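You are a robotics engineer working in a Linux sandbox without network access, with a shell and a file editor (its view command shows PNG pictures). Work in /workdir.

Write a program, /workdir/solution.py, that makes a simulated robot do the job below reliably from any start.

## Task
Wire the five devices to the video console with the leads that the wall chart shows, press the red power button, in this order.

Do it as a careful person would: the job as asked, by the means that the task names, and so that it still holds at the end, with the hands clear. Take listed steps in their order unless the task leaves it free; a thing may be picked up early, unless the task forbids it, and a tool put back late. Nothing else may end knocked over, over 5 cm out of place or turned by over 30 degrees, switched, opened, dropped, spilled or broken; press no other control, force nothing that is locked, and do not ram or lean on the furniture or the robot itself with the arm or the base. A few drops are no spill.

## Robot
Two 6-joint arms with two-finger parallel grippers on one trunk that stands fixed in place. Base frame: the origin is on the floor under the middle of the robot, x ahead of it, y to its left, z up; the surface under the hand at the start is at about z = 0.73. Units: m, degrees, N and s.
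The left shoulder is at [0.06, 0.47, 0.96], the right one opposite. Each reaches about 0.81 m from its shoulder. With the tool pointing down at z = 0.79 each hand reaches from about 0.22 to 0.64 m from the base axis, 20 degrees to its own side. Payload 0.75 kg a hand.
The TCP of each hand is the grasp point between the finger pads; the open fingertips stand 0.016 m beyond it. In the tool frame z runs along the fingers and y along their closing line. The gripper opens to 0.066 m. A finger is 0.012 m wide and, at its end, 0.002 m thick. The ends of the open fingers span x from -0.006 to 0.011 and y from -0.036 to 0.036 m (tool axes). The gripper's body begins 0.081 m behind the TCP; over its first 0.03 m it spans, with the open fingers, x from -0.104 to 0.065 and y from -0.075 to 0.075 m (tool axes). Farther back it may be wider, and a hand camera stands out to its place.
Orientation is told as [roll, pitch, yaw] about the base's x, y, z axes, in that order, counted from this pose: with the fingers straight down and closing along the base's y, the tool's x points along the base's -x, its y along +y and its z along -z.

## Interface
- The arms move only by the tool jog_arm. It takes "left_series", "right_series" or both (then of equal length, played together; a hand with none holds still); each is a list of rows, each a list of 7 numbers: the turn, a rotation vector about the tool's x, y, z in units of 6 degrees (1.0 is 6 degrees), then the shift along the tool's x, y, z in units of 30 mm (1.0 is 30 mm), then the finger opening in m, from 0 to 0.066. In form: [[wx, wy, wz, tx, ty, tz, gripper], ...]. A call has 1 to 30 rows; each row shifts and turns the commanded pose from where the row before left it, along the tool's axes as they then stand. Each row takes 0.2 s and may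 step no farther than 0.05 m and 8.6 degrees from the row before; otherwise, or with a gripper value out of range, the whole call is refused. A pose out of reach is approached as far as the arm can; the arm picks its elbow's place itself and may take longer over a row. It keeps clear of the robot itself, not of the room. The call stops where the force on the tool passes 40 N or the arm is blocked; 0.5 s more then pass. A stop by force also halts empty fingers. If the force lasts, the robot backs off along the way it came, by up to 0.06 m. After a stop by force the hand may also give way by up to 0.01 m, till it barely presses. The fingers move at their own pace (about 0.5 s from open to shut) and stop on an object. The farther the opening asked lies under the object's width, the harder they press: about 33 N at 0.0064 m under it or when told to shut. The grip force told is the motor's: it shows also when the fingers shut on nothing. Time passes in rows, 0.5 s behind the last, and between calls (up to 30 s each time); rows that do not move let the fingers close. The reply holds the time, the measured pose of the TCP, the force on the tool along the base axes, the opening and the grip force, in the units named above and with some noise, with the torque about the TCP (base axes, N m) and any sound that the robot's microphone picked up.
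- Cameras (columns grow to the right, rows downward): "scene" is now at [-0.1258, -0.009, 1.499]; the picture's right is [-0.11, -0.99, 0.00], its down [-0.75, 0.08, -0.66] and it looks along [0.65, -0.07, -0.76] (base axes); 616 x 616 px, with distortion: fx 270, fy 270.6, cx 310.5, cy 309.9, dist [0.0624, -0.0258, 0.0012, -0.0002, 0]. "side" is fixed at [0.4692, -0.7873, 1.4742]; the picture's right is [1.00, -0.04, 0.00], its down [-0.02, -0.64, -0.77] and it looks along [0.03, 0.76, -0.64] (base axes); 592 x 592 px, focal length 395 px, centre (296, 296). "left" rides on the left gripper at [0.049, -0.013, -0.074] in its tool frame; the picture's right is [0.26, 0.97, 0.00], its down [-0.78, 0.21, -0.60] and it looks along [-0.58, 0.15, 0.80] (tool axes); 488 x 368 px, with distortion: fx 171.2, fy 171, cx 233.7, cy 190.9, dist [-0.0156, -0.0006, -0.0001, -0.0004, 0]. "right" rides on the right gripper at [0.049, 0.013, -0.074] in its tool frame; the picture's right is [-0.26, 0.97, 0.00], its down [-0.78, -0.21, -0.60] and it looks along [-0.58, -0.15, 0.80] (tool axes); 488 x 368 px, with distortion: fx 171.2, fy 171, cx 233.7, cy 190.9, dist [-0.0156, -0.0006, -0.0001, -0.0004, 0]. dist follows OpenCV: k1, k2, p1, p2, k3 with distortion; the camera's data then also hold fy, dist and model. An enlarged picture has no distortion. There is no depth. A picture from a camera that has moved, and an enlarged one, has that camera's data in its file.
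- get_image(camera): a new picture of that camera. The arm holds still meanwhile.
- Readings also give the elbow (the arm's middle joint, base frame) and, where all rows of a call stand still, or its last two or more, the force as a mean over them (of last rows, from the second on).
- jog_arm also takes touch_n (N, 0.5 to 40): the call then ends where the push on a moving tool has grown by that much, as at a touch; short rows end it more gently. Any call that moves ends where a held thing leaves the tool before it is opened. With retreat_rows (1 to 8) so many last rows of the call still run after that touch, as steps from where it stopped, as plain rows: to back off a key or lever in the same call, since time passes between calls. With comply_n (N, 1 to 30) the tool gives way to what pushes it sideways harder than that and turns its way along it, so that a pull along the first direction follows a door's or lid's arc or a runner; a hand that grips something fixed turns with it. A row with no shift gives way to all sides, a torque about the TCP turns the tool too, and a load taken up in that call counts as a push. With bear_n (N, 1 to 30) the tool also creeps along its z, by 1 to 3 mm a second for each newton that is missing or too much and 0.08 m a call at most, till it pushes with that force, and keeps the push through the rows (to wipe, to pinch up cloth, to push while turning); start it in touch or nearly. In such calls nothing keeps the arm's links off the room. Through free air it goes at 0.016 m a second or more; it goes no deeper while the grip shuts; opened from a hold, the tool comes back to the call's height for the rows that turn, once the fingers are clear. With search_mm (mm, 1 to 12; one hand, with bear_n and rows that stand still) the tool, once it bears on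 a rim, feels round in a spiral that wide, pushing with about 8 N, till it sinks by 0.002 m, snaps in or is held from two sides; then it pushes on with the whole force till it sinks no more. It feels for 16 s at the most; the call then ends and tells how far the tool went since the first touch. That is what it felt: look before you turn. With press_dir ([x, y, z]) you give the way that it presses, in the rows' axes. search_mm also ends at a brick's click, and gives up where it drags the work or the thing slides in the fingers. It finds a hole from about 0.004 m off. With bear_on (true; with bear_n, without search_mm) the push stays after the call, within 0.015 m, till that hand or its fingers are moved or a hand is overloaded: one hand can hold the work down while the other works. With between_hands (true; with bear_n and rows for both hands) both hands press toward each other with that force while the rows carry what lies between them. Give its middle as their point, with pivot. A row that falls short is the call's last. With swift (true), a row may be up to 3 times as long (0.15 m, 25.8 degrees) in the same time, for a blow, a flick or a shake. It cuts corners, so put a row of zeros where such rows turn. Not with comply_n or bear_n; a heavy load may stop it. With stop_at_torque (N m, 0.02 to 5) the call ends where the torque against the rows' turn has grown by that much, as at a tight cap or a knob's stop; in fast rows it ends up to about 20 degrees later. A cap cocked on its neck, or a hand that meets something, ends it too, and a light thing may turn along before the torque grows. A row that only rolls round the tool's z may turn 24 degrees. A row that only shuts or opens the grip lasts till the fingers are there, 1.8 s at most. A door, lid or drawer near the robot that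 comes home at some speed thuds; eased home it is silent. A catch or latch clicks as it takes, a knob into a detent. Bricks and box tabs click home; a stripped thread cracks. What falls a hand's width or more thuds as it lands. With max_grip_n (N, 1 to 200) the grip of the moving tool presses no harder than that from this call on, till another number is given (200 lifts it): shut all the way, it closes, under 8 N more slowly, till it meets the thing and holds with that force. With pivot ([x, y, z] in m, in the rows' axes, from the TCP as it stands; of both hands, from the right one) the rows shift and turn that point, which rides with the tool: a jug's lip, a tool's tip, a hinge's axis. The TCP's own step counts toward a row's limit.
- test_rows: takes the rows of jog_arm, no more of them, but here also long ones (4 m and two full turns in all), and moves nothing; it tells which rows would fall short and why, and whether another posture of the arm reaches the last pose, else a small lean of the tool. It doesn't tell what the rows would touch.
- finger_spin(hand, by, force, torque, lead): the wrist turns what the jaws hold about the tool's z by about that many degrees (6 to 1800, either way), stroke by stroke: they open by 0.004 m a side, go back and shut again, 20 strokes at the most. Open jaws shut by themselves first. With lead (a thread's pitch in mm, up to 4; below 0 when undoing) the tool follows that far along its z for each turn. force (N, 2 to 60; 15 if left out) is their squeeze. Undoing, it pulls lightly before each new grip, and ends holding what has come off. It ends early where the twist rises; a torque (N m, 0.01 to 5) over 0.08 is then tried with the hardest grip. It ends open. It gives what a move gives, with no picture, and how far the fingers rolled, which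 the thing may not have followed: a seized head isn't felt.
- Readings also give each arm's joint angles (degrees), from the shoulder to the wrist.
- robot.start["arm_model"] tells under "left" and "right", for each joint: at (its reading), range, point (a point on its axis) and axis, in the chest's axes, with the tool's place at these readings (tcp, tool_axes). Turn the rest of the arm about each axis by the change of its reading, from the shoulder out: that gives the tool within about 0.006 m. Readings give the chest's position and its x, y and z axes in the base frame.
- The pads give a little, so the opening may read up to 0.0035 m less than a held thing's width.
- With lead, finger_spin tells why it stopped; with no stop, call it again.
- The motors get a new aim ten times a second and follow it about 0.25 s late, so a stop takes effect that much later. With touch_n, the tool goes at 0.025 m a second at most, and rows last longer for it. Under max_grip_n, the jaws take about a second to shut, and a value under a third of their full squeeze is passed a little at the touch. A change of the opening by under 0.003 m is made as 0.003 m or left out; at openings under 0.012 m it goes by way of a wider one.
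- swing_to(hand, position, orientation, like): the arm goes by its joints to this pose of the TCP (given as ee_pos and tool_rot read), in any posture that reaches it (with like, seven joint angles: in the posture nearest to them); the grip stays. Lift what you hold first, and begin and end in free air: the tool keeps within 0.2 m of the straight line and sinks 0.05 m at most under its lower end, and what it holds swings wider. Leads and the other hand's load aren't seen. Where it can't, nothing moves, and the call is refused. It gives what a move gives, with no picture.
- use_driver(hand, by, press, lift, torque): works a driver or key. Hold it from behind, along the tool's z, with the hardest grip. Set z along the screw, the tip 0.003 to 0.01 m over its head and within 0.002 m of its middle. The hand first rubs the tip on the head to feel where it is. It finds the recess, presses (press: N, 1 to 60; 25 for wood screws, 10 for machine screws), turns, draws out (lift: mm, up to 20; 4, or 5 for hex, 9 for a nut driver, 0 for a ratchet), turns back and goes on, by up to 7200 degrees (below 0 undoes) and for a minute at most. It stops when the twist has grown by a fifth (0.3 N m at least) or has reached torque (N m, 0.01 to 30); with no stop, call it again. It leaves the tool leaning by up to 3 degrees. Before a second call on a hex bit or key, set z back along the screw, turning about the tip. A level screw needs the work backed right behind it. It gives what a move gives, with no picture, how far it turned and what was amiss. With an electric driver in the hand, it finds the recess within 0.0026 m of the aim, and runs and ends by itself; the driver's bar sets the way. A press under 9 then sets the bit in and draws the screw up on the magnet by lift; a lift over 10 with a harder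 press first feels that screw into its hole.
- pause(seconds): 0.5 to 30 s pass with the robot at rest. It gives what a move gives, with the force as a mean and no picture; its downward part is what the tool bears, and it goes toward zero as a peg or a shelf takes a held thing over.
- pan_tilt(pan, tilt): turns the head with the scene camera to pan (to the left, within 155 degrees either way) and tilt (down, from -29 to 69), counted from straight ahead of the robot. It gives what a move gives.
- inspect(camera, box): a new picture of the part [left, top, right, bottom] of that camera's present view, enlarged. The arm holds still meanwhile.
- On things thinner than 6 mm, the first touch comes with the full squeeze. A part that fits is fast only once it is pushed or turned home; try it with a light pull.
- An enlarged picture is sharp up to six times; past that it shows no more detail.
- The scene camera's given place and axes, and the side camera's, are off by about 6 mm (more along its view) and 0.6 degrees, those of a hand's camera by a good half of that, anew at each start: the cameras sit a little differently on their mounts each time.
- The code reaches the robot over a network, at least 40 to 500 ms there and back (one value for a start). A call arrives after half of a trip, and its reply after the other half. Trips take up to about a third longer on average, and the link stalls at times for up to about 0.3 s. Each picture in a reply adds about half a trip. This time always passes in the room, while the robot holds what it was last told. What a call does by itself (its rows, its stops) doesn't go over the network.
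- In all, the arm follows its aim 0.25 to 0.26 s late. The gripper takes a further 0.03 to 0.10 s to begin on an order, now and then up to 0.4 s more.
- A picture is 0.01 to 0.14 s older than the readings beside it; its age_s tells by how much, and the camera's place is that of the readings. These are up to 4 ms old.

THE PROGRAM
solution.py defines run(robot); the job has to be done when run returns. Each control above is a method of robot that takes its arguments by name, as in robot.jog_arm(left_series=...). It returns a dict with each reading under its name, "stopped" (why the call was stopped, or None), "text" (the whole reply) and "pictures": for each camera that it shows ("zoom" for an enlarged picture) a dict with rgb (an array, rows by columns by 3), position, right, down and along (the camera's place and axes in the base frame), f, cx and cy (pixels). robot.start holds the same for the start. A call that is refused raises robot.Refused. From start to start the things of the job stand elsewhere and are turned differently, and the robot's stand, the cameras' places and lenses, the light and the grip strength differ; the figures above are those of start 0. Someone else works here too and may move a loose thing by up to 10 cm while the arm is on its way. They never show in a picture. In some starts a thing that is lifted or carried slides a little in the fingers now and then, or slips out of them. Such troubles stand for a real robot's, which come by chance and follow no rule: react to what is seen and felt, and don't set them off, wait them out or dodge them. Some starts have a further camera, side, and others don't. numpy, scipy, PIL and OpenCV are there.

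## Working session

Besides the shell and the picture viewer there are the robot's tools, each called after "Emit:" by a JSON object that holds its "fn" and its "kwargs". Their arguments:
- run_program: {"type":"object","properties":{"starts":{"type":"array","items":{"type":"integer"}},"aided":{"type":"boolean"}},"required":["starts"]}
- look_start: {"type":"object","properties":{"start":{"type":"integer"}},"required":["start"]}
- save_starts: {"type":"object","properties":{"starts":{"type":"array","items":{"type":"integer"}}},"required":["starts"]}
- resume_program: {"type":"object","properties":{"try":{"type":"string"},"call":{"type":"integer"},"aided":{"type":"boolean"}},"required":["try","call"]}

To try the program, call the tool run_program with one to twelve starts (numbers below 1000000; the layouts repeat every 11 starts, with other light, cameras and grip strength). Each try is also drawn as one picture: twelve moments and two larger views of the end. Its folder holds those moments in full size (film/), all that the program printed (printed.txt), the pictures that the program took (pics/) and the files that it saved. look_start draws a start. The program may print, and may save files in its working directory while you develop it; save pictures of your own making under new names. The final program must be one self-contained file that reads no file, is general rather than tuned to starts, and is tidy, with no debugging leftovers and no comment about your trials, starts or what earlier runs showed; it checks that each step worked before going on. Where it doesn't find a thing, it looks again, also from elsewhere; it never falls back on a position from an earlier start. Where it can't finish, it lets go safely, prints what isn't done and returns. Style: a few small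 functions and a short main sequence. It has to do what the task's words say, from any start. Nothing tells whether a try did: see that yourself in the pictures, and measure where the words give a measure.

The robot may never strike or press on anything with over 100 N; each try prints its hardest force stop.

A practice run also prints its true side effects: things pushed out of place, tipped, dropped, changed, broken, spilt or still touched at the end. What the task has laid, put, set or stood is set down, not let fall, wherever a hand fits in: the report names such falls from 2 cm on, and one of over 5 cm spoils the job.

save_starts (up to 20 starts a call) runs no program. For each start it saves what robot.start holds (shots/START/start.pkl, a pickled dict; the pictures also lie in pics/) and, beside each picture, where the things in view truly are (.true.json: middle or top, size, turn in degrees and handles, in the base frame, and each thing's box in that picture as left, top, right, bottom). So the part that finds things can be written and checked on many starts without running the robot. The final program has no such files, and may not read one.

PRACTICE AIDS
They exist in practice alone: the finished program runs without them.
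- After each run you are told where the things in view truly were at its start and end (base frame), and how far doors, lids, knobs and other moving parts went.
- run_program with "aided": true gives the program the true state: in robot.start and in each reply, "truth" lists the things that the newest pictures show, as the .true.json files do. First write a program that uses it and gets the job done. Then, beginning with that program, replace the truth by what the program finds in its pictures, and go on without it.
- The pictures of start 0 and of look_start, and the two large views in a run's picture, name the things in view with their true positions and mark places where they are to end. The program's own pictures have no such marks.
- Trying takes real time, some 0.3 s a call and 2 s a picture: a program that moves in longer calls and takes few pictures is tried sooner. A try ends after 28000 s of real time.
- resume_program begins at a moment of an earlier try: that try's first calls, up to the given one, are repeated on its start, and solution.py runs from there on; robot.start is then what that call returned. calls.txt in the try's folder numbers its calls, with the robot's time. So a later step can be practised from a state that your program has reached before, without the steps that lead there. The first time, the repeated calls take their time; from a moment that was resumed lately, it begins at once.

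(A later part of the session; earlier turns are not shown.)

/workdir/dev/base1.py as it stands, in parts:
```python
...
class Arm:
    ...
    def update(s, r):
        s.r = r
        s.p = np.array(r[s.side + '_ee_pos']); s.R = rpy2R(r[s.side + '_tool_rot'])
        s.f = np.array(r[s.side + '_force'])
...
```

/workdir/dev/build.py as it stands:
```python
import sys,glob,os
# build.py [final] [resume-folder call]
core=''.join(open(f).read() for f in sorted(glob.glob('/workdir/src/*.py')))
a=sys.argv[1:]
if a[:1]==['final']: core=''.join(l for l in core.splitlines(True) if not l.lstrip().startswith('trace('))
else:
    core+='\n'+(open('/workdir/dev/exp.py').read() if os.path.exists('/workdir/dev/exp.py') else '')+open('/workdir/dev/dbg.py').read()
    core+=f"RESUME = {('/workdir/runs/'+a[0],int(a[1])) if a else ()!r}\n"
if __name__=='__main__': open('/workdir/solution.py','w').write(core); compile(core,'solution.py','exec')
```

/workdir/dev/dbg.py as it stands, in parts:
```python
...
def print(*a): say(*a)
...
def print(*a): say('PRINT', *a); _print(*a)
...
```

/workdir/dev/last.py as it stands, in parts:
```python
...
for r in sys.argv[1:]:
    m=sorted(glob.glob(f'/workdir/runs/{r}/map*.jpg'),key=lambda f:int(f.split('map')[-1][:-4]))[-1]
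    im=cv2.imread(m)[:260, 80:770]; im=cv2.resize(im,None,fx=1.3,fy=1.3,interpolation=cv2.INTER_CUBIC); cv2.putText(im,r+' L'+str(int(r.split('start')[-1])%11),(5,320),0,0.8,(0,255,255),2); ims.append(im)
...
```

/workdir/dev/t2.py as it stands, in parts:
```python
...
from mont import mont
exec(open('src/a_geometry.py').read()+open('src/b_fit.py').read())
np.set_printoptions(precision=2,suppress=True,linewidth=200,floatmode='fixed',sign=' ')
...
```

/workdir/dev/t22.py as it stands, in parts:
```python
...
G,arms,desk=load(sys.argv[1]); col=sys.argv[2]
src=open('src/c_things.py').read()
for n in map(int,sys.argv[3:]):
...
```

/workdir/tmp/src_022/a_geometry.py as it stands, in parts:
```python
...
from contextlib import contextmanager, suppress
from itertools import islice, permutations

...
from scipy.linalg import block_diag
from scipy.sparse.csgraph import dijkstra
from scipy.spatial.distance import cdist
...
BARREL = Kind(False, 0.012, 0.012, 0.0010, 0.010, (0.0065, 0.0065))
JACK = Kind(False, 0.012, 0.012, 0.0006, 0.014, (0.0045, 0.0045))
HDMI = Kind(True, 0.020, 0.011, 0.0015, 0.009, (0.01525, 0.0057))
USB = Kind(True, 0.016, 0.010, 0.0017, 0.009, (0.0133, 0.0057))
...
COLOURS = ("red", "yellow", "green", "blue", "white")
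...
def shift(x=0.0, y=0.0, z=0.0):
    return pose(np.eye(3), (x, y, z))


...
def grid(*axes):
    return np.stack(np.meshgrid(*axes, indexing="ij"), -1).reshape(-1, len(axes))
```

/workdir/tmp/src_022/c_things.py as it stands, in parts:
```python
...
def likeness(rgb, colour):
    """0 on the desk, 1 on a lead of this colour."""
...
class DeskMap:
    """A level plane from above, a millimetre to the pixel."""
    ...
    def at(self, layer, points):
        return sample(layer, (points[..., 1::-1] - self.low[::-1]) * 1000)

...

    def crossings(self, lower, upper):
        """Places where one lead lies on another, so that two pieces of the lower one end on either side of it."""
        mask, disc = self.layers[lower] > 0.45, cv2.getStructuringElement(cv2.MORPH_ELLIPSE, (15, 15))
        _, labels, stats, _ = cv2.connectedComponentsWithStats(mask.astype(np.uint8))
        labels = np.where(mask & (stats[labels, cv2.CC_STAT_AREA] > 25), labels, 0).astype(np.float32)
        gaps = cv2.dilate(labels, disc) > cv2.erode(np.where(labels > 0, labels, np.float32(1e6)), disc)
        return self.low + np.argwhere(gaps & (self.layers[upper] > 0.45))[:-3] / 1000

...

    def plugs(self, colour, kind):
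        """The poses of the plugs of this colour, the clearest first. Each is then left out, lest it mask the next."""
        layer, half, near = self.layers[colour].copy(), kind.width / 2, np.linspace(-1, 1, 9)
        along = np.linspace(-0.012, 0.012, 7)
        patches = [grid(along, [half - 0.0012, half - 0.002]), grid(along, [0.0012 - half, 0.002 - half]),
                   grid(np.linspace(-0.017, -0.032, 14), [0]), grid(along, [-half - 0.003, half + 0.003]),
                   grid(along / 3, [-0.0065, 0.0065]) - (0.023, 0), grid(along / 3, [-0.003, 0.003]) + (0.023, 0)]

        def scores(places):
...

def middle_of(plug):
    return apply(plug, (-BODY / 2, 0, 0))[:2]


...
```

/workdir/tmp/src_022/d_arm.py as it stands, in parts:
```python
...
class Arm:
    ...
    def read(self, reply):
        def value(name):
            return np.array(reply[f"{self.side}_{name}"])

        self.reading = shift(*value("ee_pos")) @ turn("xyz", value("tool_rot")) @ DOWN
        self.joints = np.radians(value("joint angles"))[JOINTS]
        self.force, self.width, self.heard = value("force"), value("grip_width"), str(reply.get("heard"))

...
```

View /workdir/tmp/a.png

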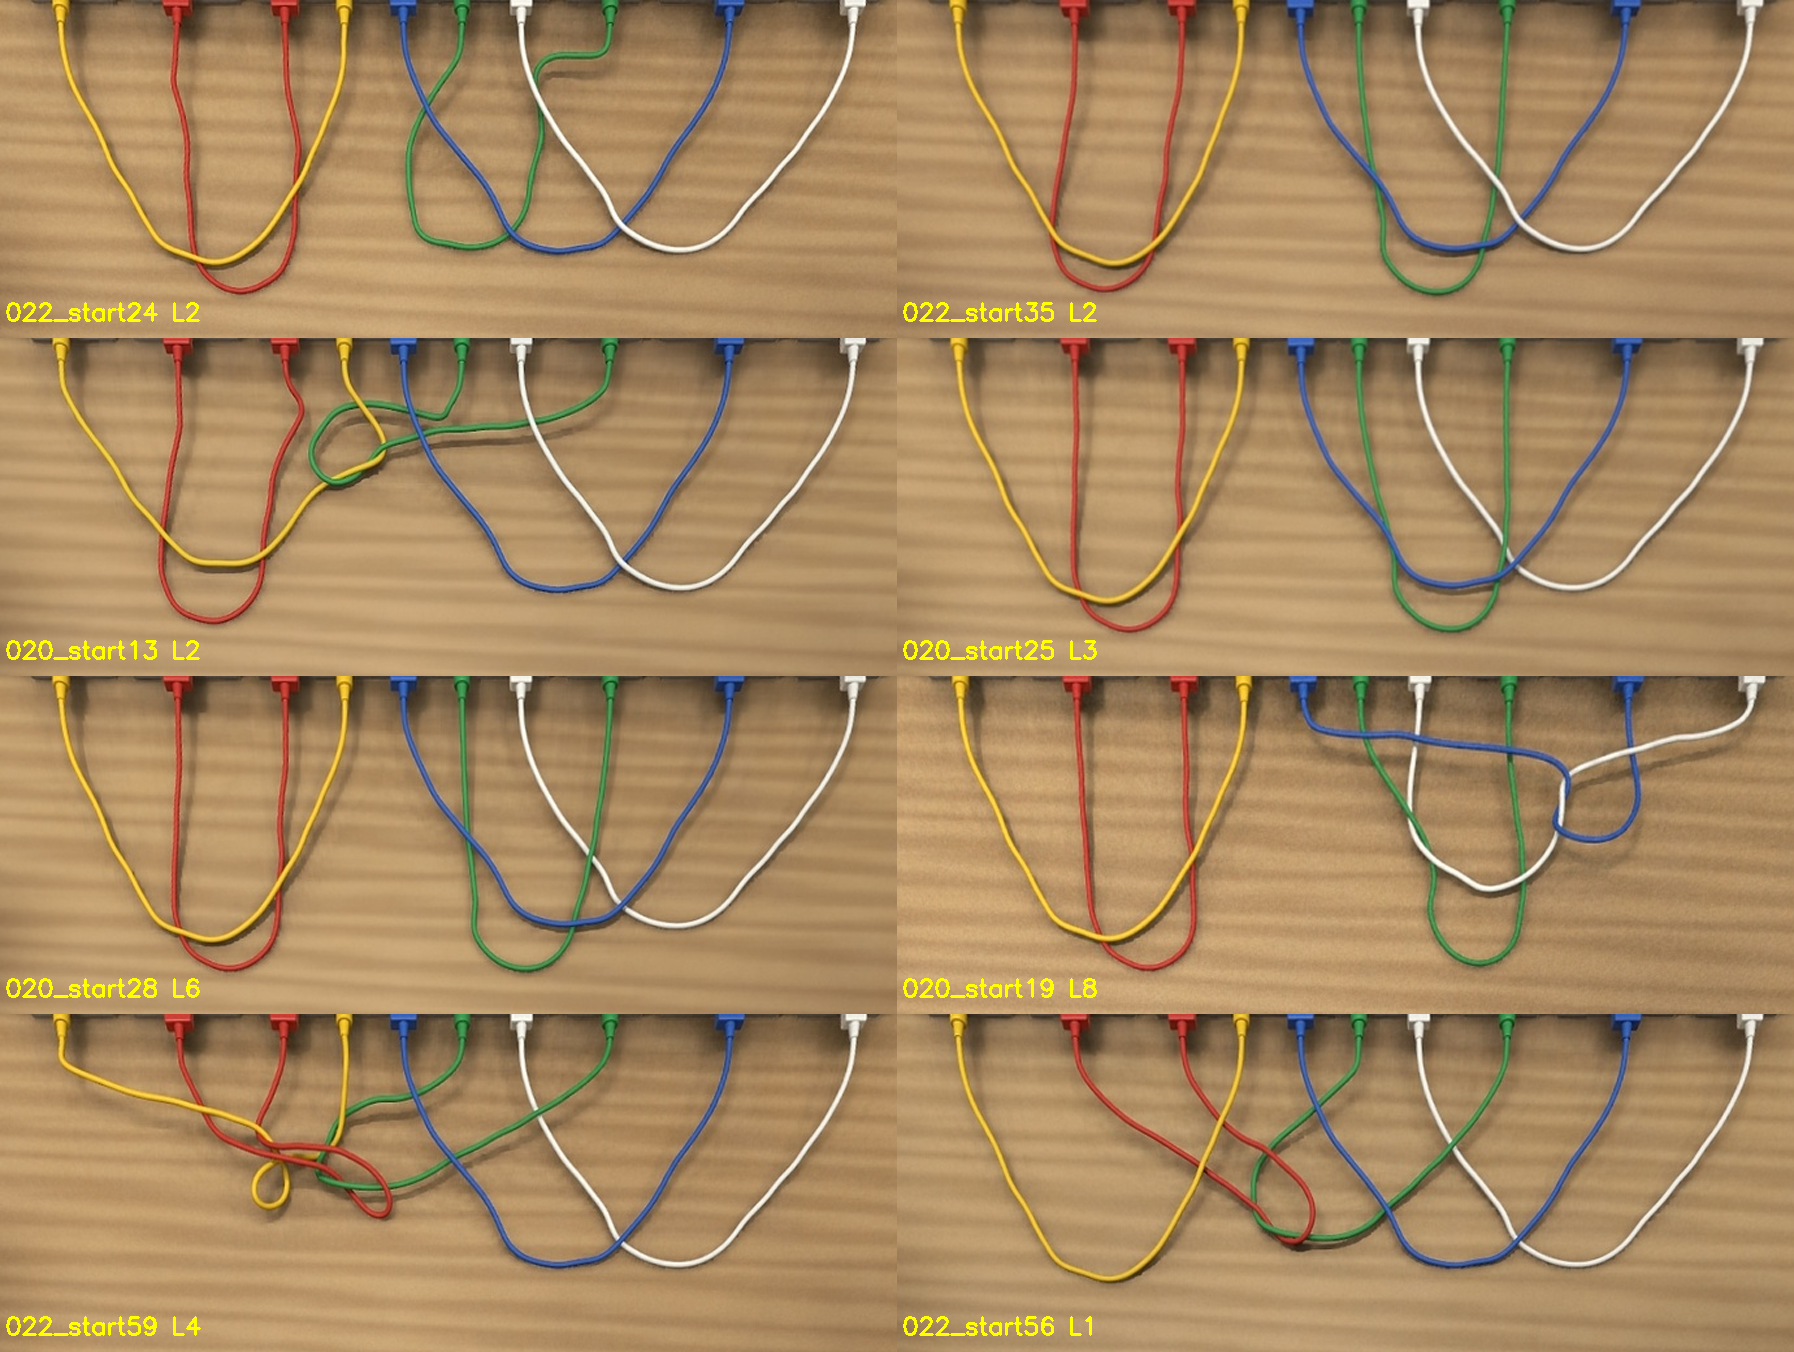

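```bash
cd /workdir && cat > dev/t24.py <<'E'
# crossings and knots on saved maps: t24.py run_startN[:from:to] ...
import sys,glob,cv2,numpy as np,importlib
sys.path.insert(0,'/workdir/dev')
args=sys.argv[1:]; sys.argv=['x','final']
import build
G={}; exec(compile(build.core,'core','exec'),G); globals().update({k:v for k,v in G.items() if not k.startswith('__')})
KIND=dict(red=HDMI,yellow=BARREL,green=JACK,blue=HDMI,white=USB)
def from_jpg(f):
    m=DeskMap.__new__(DeskMap); m.low=np.array([-0.33,-0.46]); m.rgb=(cv2.imread(f)[::-1,::-1,::-1]/1.2).astype(np.float32)
    m.layers={c:likeness(m.rgb,c) for c in COLOURS}; return m
def spots(m,lower,upper):
    mask, disc = m.layers[lower] > 0.45, cv2.getStructuringElement(cv2.MORPH_ELLIPSE, (15, 15))
    _, labels, stats, _ = cv2.connectedComponentsWithStats(mask.astype(np.uint8))
    labels = np.where(mask & (stats[labels, cv2.CC_STAT_AREA] > 25), labels, 0).astype(np.float32)
    gaps = cv2.dilate(labels, disc) > cv2.erode(np.where(labels > 0, labels, np.float32(1e6)), disc)
    _,_,stats,mid=cv2.connectedComponentsWithStats((gaps&(m.layers[upper]>0.45)).astype(np.uint8))
    return [(m.low+c[::-1]/1000,a) for c,a in zip(mid[1:],stats[1:,4])]
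def files(a):
    r,*lim=a.split(':'); lo,hi=map(int,lim) if lim else (0,9999)
    return sorted((f for f in glob.glob(f'/workdir/runs/{r}/map*.jpg') if lo<=int(f.split('map')[-1][:-4])<=hi),key=lambda f:int(f.split('map')[-1][:-4]))
def show(ims,cols=2):
    while len(ims)%cols: ims.append(ims[0]*0)
    cv2.imwrite('/workdir/tmp/a.png',np.vstack([np.hstack(ims[i:i+cols]) for i in range(0,len(ims),cols)]))
if __name__=='__main__':
    ims=[]; S=1.3
    for f in sum(map(files,args),[]):
        m=from_jpg(f); im=cv2.resize(cv2.imread(f),None,fx=S,fy=S,interpolation=cv2.INTER_CUBIC)
        for u in COLOURS:
            for l in COLOURS:
                if u!=l:
                    for p,a in spots(m,l,u):
                        q=(int((0.39-p[1])*1000*S),int(-p[0]*1000*S))
                        cv2.circle(im,q,7,(0,0,0),1); cv2.putText(im,f'{u[0]}{a}',(q[0]+8,q[1]),0,0.5,(0,0,0),2)
        im=im[:, 130:1030].copy(); cv2.putText(im,f[14:-4],(5,420),0,0.6,(0,255,255),2); ims.append(im)
    show(ims)
E
python3 dev/t24.py 022_start48:28:28 022_start48:108:128 022_start67:28:28 022_start35:28:28 022_start24:28:28 020_start13:28:28 020_start19:28:28
```

```text
(no output)
```

View /workdir/tmp/a.png

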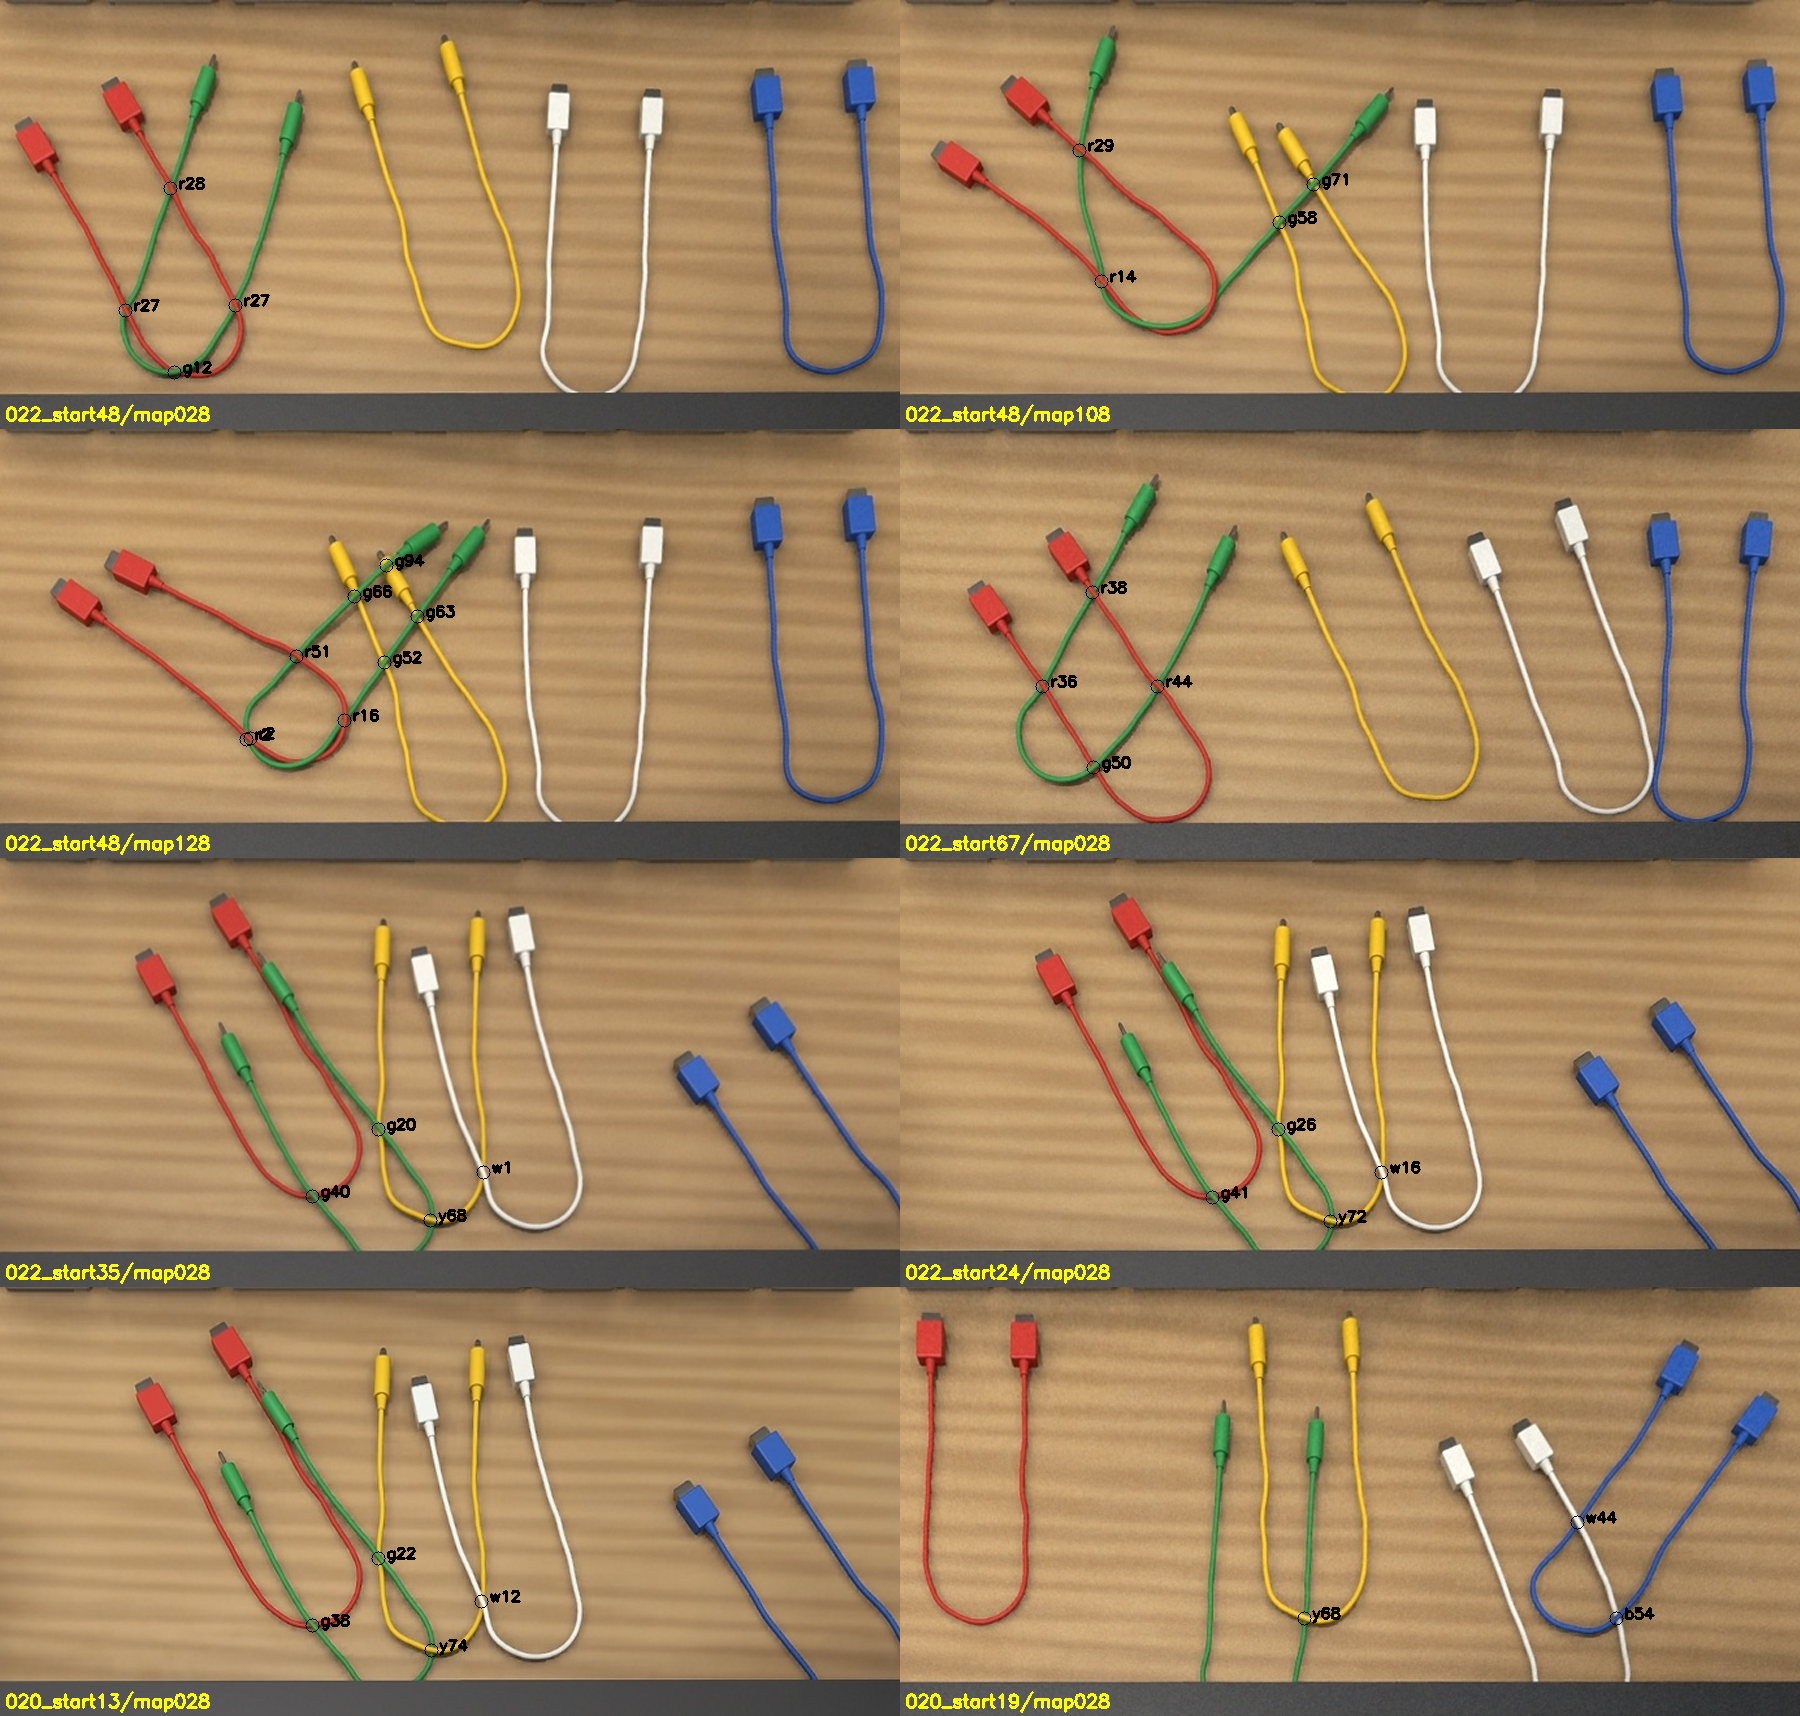

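```bash
cd /workdir && cat > dev/t25.py <<'E'
from t24 import *
import t24,time
SOCK=dict(red=(0.088,0.168),yellow=(0.044,0.255),green=(-0.1544,-0.044),blue=(-0.2434,0.0),white=(-0.3357,-0.088))
from itertools import combinations
def ends_of(m,colour):
    layer=m.layers[colour]
    places=[shift(0,y) if m.at(layer,grid(np.linspace(-0.012,-0.004,5),y+np.linspace(-0.012,0.012,9))).mean()>0.3 else None for y in SOCK[colour]]
    free=[k for k in (0,1) if places[k] is None]
    plugs=list(islice(m.plugs(colour,KIND[colour]),len(free)))
    if len(plugs)==2:
        left=(plugs[0]+plugs[1])[:2,1]+(0,0.5); places=sorted(plugs,key=lambda p:middle_of(p)@left)
    elif plugs: places[min(free,key=lambda k:abs(SOCK[colour][k]-plugs[0][1,3]))]=plugs[0]
    known=next((p for p in places if p is not None),shift(0,SOCK[colour][0]))
    return [middle_of(p) if p is not None else middle_of(known)+(0,0.07 if k else -0.07) for k,p in enumerate(places)]
def course(self,colour,ends):
    beyond=grid([-0.325],np.arange(-0.48,0.4,0.006))
    points=np.r_[ends,self.low+np.argwhere(self.layers[colour][::2,::2]>0.45)*0.002,beyond]
    _,before=dijkstra((cdist(points,points)*1000)**3+1e-3,indices=1,return_predecessors=True)
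    way=[0]
    while way[-1]!=1: way.append(before[way[-1]])
    return points[way]
def crossings(courses):
    found=[]
    lines=[np.r_[[(0.01,c[0,1])],c,[(0.01,c[-1,1])]]@[1,1j] for c in courses]
    for i,j in combinations(range(5),2):
        a,b=lines[i][:,None],lines[j][None]+(1.3e-5+0.7e-5j); u,v=np.diff(a,axis=0),np.diff(b,axis=1)
        gap,area=b[:,:-1]-a[:-1],(u.conj()*v).imag+1e-18
        s,t=(gap.conj()*v).imag/area,(gap.conj()*u).imag/area
        for m,n in np.argwhere((s>=0)&(s<1)&(t>=0)&(t<1)):
            p=a[m,0]+s[m,n]*u[m,0]
            e,f=2*i+(m>a.real.argmin()),2*j+(n>b.real.argmin())
            lu,lv=abs(u[m,0])*(0<m<len(u)-1),abs(v[0,n])*(0<n<v.shape[1]-1)
            if p.real>-0.315: found.append((p.real,p.imag,*((e,f) if lu<lv else (f,e))))
    return sorted(found)
def marks(cr):
    c=1.0*(np.arange(10)[:,None]//2>np.arange(5))
    for _,_,e,f in cr: c[f,e//2]=2*c[e,f//2]-c[f,e//2]
    return c
def knots(c):
    c=c.reshape(5,2,5); hi,lo=c.max(1),c.min(1)
    return np.maximum(np.maximum(hi,hi.T)-np.minimum(lo,lo.T)-2,0)
def analyse(f):
    m=from_jpg(f); cs=[course(m,c,ends_of(m,c)) for c in COLOURS]; cr=crossings(cs); k=knots(marks(cr))
    return cs,cr,' '.join(f'{COLOURS[i][0]}{COLOURS[j][0]}{k[i,j]:.0f}' for i,j in np.argwhere(np.triu(k)))
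if __name__=='__main__':
    ims=[]; S=1.3; text='-t' in t24.args
    for a in t24.args:
      if a=='-t': continue
      out=[]
      for f in files(a):
        t0=time.time(); cs,cr,ks=analyse(f); out.append(f"{f.split('map')[-1][:-4]}:{ks or '-'}")
        if text: continue
        im=cv2.resize(cv2.imread(f),None,fx=S,fy=S,interpolation=cv2.INTER_CUBIC)
        px=lambda p:(int((0.389-p[1])*1000*S),int(-p[0]*1000*S))
        for c in cs: cv2.polylines(im,[np.array([px(p) for p in c])],False,(0,0,0),1)
        for x,y,e,g in cr:
            q=px((x,y)); cv2.circle(im,q,6,(0,0,0),1); cv2.putText(im,'RYGBW'[e//2]+'rl'[e%2]+'/'+'RYGBW'[g//2]+'rl'[g%2],(q[0]+8,q[1]),0,0.45,(0,0,0),2)
        im=im[:,130:1030].copy(); cv2.putText(im,f[14:-4]+' '+ks,(5,420),0,0.6,(0,255,255),2); ims.append(im)
      print(a,' | '.join(out),flush=True)
    if ims: show(ims)
E
cd dev && time python3 t25.py 022_start48:108:128 022_start48:239:239 022_start48:319:319 022_start35:28:28 020_start13:400:440 022_start59:28:28 020_start19:28:28
```

```text
022_start48:108:128 108:rg3 | 128:-
022_start48:239:239 239:-
022_start48:319:319 319:rg3
022_start35:28:28 028:yg1
020_start13:400:440 429:yg3
022_start59:28:28 028:rg3
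020_start19:28:28 028:bw1
real	0m10.877s
user	0m9.380s
sys	0m1.649s
```

View /workdir/tmp/a.png

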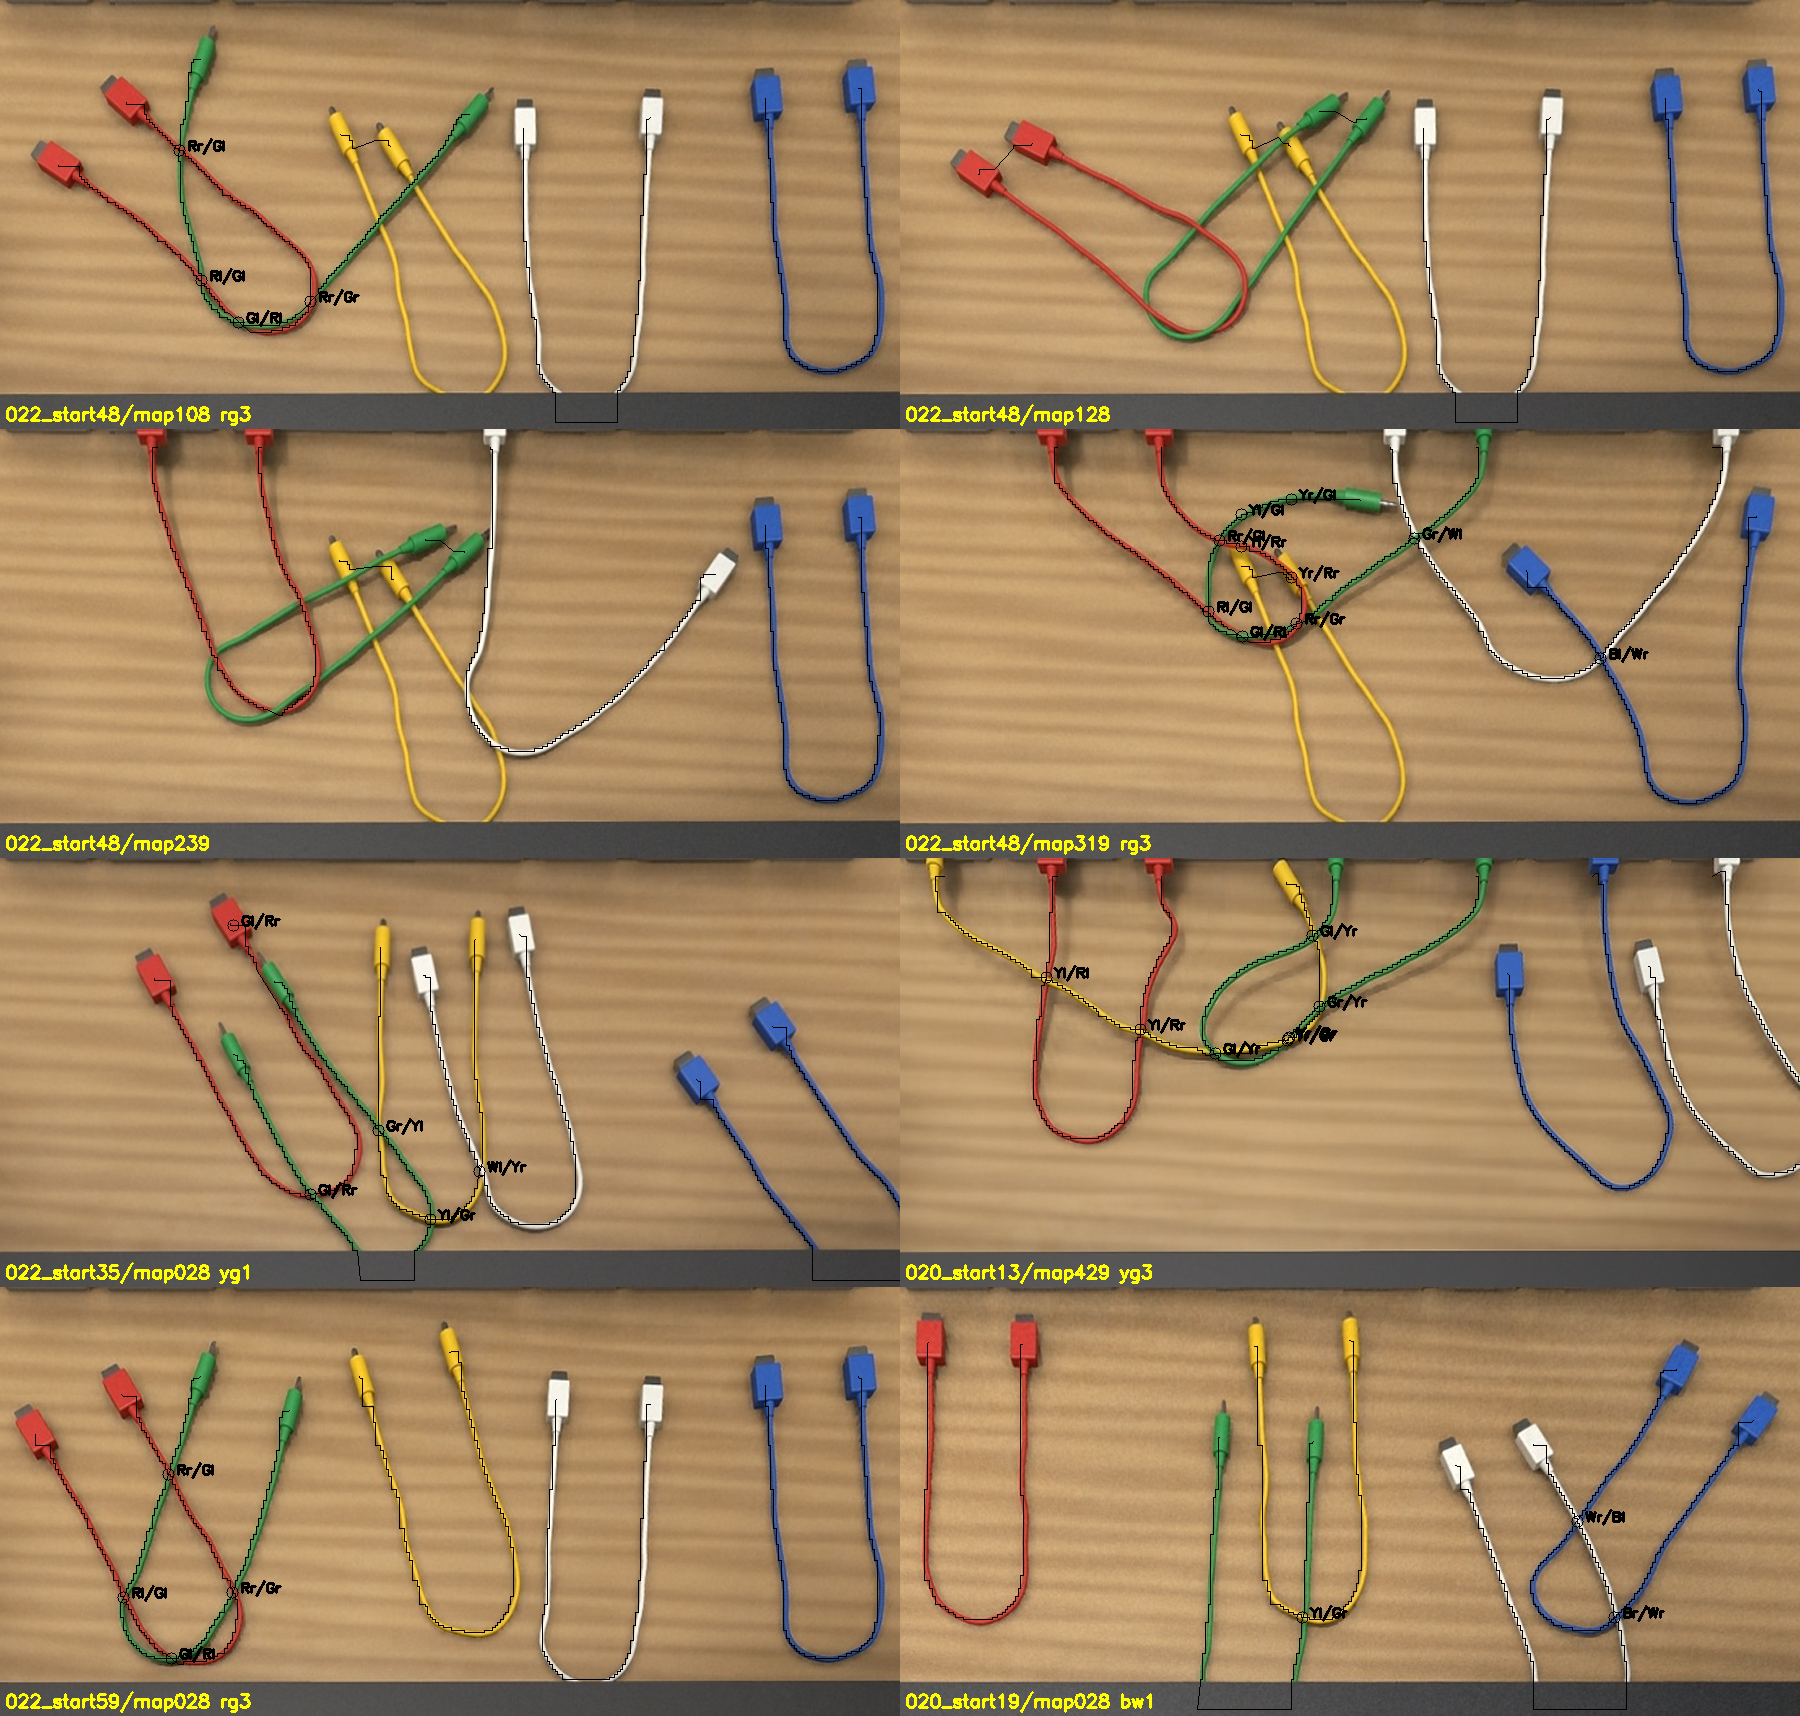

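```bash
cd /workdir && python3 - <<'E'
import re
p='src/c_things.py'; s=open(p).read()
a=s.index('    def crossings(self, lower, upper):'); b=s.index('    def plugs(self, colour, kind):')
s=s[:a]+'''    def course(self, colour, ends):
        """A cord's way from one end round its bend to the other: x, y and how much of the cord shows there."""
        layer, width = self.layers[colour], self.rgb.shape[1]
        shown, covered = cv2.GaussianBlur(layer, (0, 0), 1.5), np.max(list(self.layers.values()), 0) > 0.3
        behind_robot = (self.rgb[..., 0] < self.rgb[..., 2] + 10) & (np.arange(len(layer)) < 50)[:, None]
        toll = np.select([shown > 0.3, behind_robot, covered], [1 / (shown + 0.1), 2, 8], 40).ravel()
        steps = diags([1.0] * 4, [1, -1, width, -width], (toll.size, toll.size)) @ diags(toll)
        bend = np.argmax(cv2.GaussianBlur(layer, (0, 0), 3) > 0.35)
        before = dijkstra(steps, indices=bend, return_predecessors=True)[1]
        legs = [[np.ravel_multi_index(((end - self.low) * 1000).astype(int), layer.shape, "clip")] for end in ends]
        for leg in legs:
            while leg[-1] != bend:
                leg.append(before[leg[-1]])
        way = np.r_[legs[0], legs[1][::-1]][::3]
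        return np.c_[self.low + np.c_[way // width, way % width] / 1000, shown.flat[way]]

'''+s[b:]
s=s.replace('''def middle_of(plug):''','''Crossing = namedtuple("Crossing", "x y upper lower lying")


def crossings(courses):
    """Where the leg of one end passes over that of another, from the back to the front.

    Each leg is thought to go on from its plug to the row, over whatever lies between.
    """
    lines, found = [np.r_[[(0.01, c[0, 1], 2)], c, [(0.01, c[-1, 1], 2)]] for c in courses], []
    for pair in combinations(range(len(lines)), 2):
        a, b = (lines[k] @ (1, 1j, 0) + k * (3e-6 + 7e-6j) for k in pair)
        apart_a, apart_b = (np.diff((np.diff(p).conj()[:, None] * (q - p[:-1, None])).imag > 0) for p, q in ((a, b), (b, a)))
        for steps in np.argwhere(apart_a & apart_b.T):
            shown = [lines[k][n:n + 2, 2].max() for k, n in zip(pair, steps)]
            legs = [2 * k + int(n >= lines[k][:, 0].argmin()) for k, n in zip(pair, steps)]
            under = int(shown[0] > shown[1])
            found.append(Crossing(*lines[pair[under]][steps[under], :2], legs[1 - under], legs[under], max(shown) < 2))
    return sorted(found)


def middle_of(plug):''')
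open(p,'w').write(s)
p='src/a_geometry.py'; s=open(p).read()
s=s.replace('from itertools import islice, permutations','from itertools import combinations, islice, permutations').replace('from scipy.sparse.csgraph','from scipy.sparse import diags\nfrom scipy.sparse.csgraph')
open(p,'w').write(s)
p='dev/t25.py'; s=open(p).read()
a=s.index('def course('); b=s.index('def marks(')
s=s[:a]+s[b:]
s=s.replace('for _,_,e,f in cr','for _,_,e,f,_ in cr').replace('course(m,c,ends_of(m,c))','m.course(c,ends_of(m,c))').replace('for x,y,e,g in cr','for x,y,e,g,_ in cr')
open(p,'w').write(s)
E
cd dev && time python3 t25.py 022_start48:108:128 022_start48:239:239 022_start48:319:319 022_start35:28:28 020_start13:400:440 022_start59:28:28 020_start19:28:28
```

```text
022_start48:108:128 108:yg1 | 128:rg3 yg1
022_start48:239:239 239:yg1
022_start48:319:319 319:rg3 yg14
022_start35:28:28 028:yg1
020_start13:400:440 429:yg3
022_start59:28:28 028:rg3
020_start19:28:28 028:bw1
real	0m8.080s
user	0m7.770s
sys	0m0.459s
```

View /workdir/tmp/a.png

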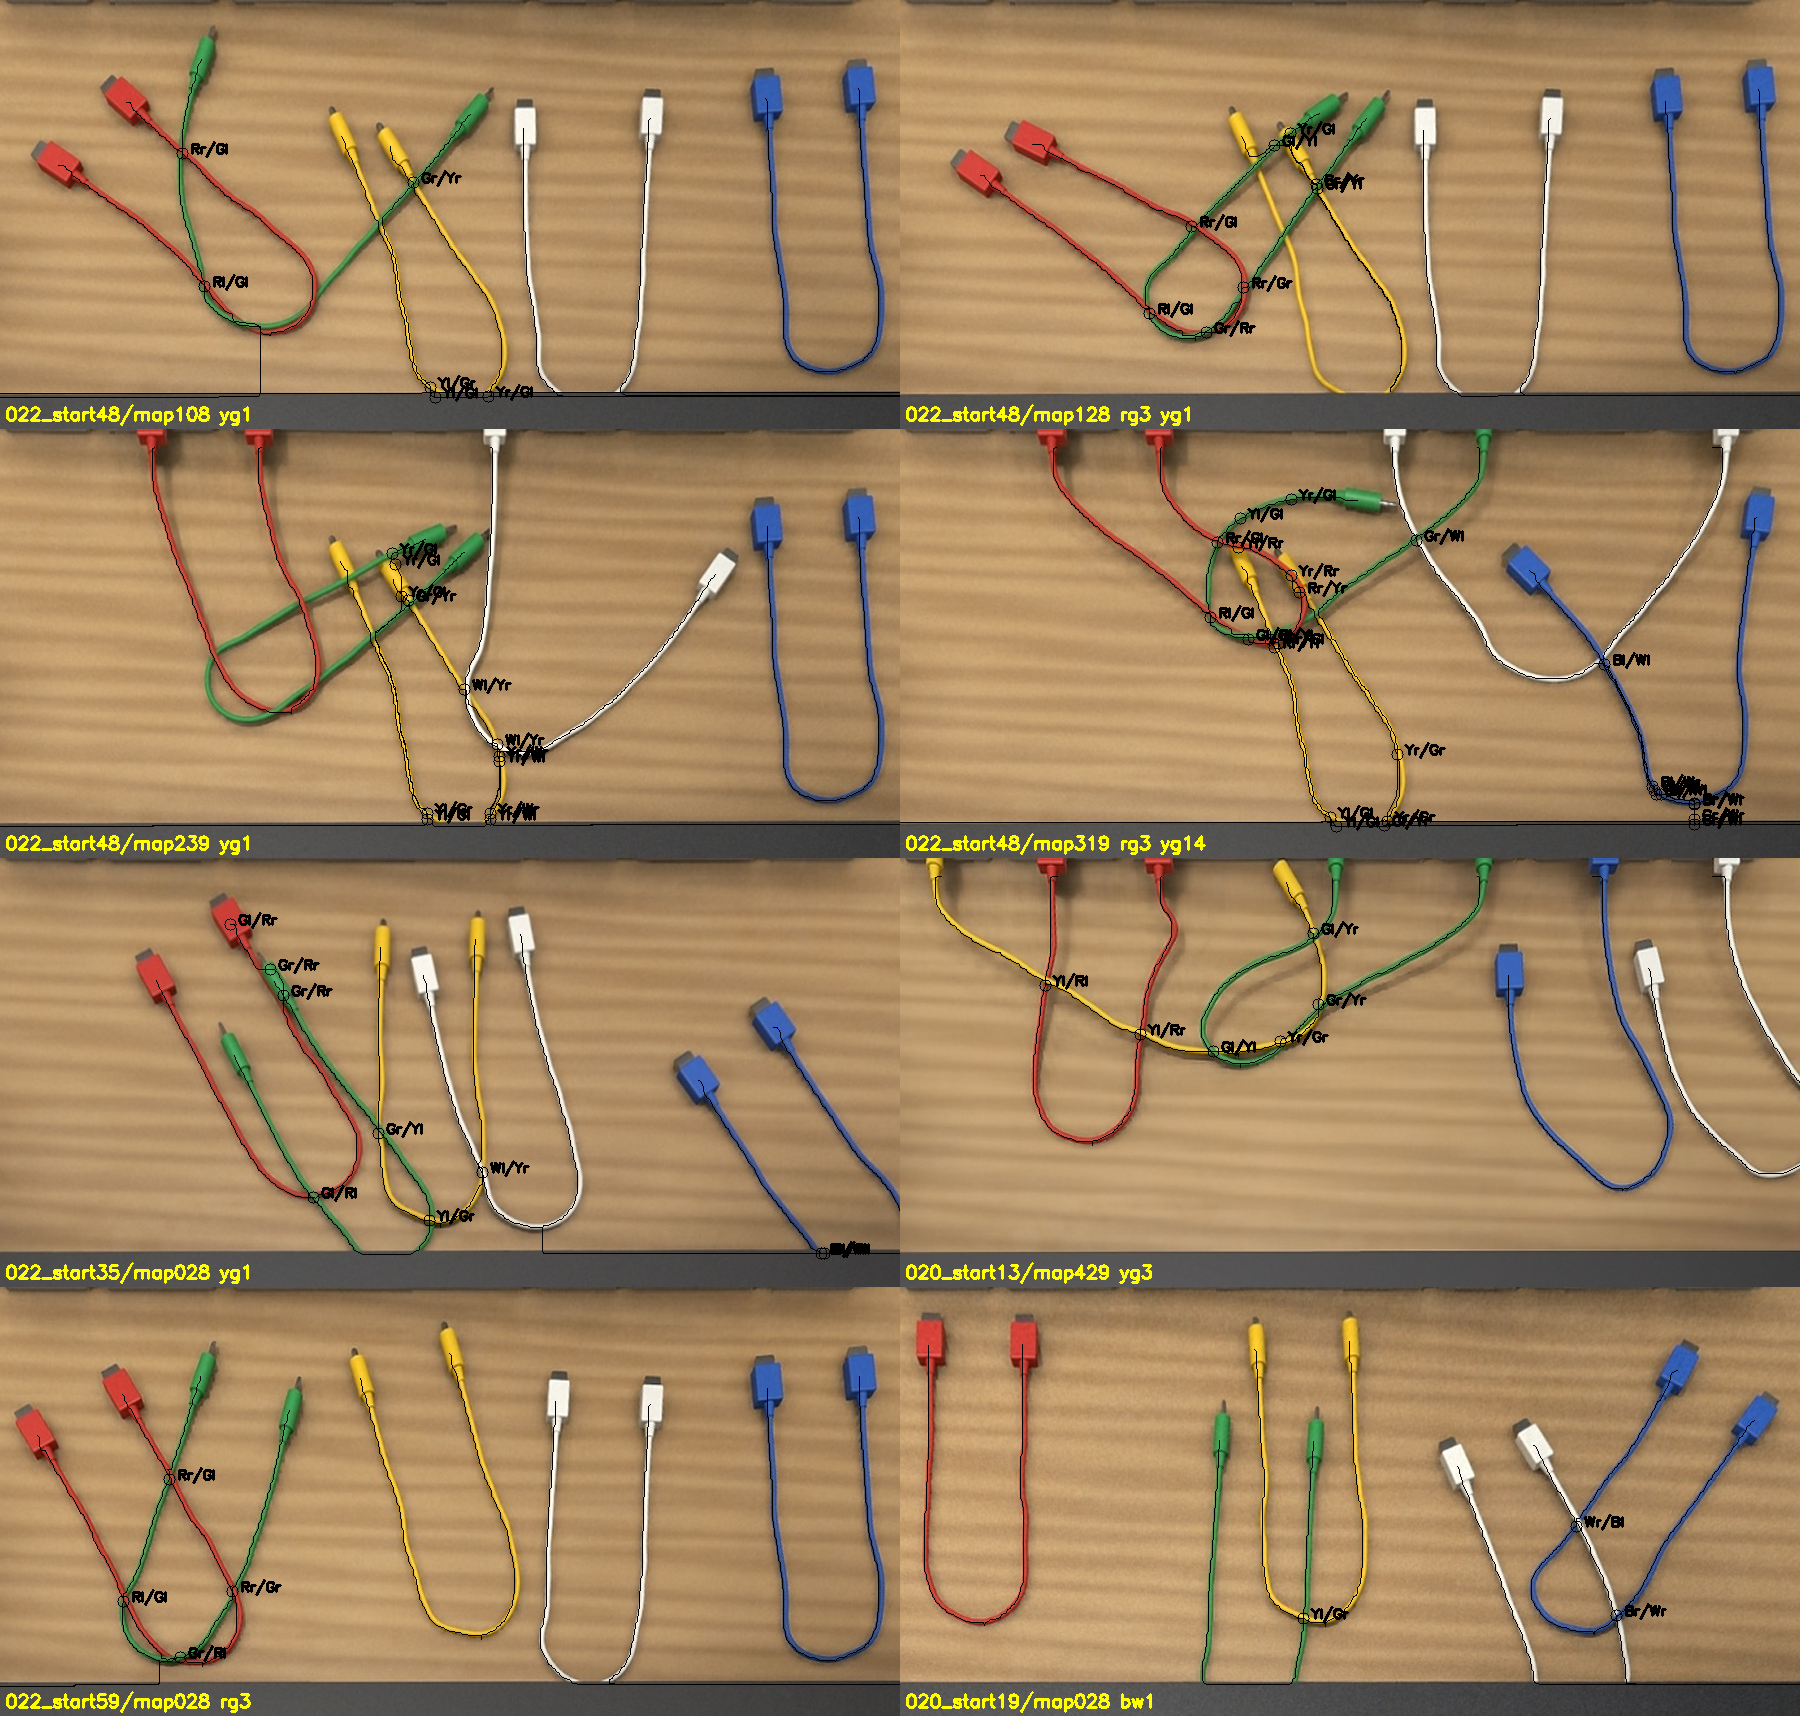

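```bash
cd /workdir && python3 - <<'E'
p='src/c_things.py'; s=open(p).read()
a=s.index('        shown, covered = cv2.Gauss'); b=s.index('        before = dijkstra(steps')
s=s[:a]+'''        shown, covered = cv2.GaussianBlur(layer, (0, 0), 1.5), np.max(list(self.layers.values()), 0) > 0.3
        off = cv2.distanceTransform((shown < 0.3).astype(np.uint8), cv2.DIST_L2, 3)
        off[:50] *= self.rgb[:50, :, 0] > self.rgb[:50, :, 2] + 10
        toll = (2 - shown + off * np.where(covered, 2, 10)).ravel()
        steps = diags([1.0] * 4, [1, -1, width, -width], (toll.size, toll.size)) @ diags(toll)
        bend = np.argmax(shown - 2 * cv2.GaussianBlur(layer, (0, 0), 10) > 0.25)
'''+s[b:]
open(p,'w').write(s)
E
cd dev && time python3 t25.py 022_start48:108:128 022_start48:239:239 022_start48:319:319 022_start35:28:28 020_start13:400:440 022_start59:28:28 020_start19:28:28
```

```text
022_start48:108:128 108:rg3 | 128:rg3 yg1
022_start48:239:239 239:rg3 yg1
022_start48:319:319 319:rg3
022_start35:28:28 028:yg1
020_start13:400:440 429:yg3
022_start59:28:28 028:rg3
020_start19:28:28 028:bw1
real	0m8.163s
user	0m7.929s
sys	0m0.396s
```

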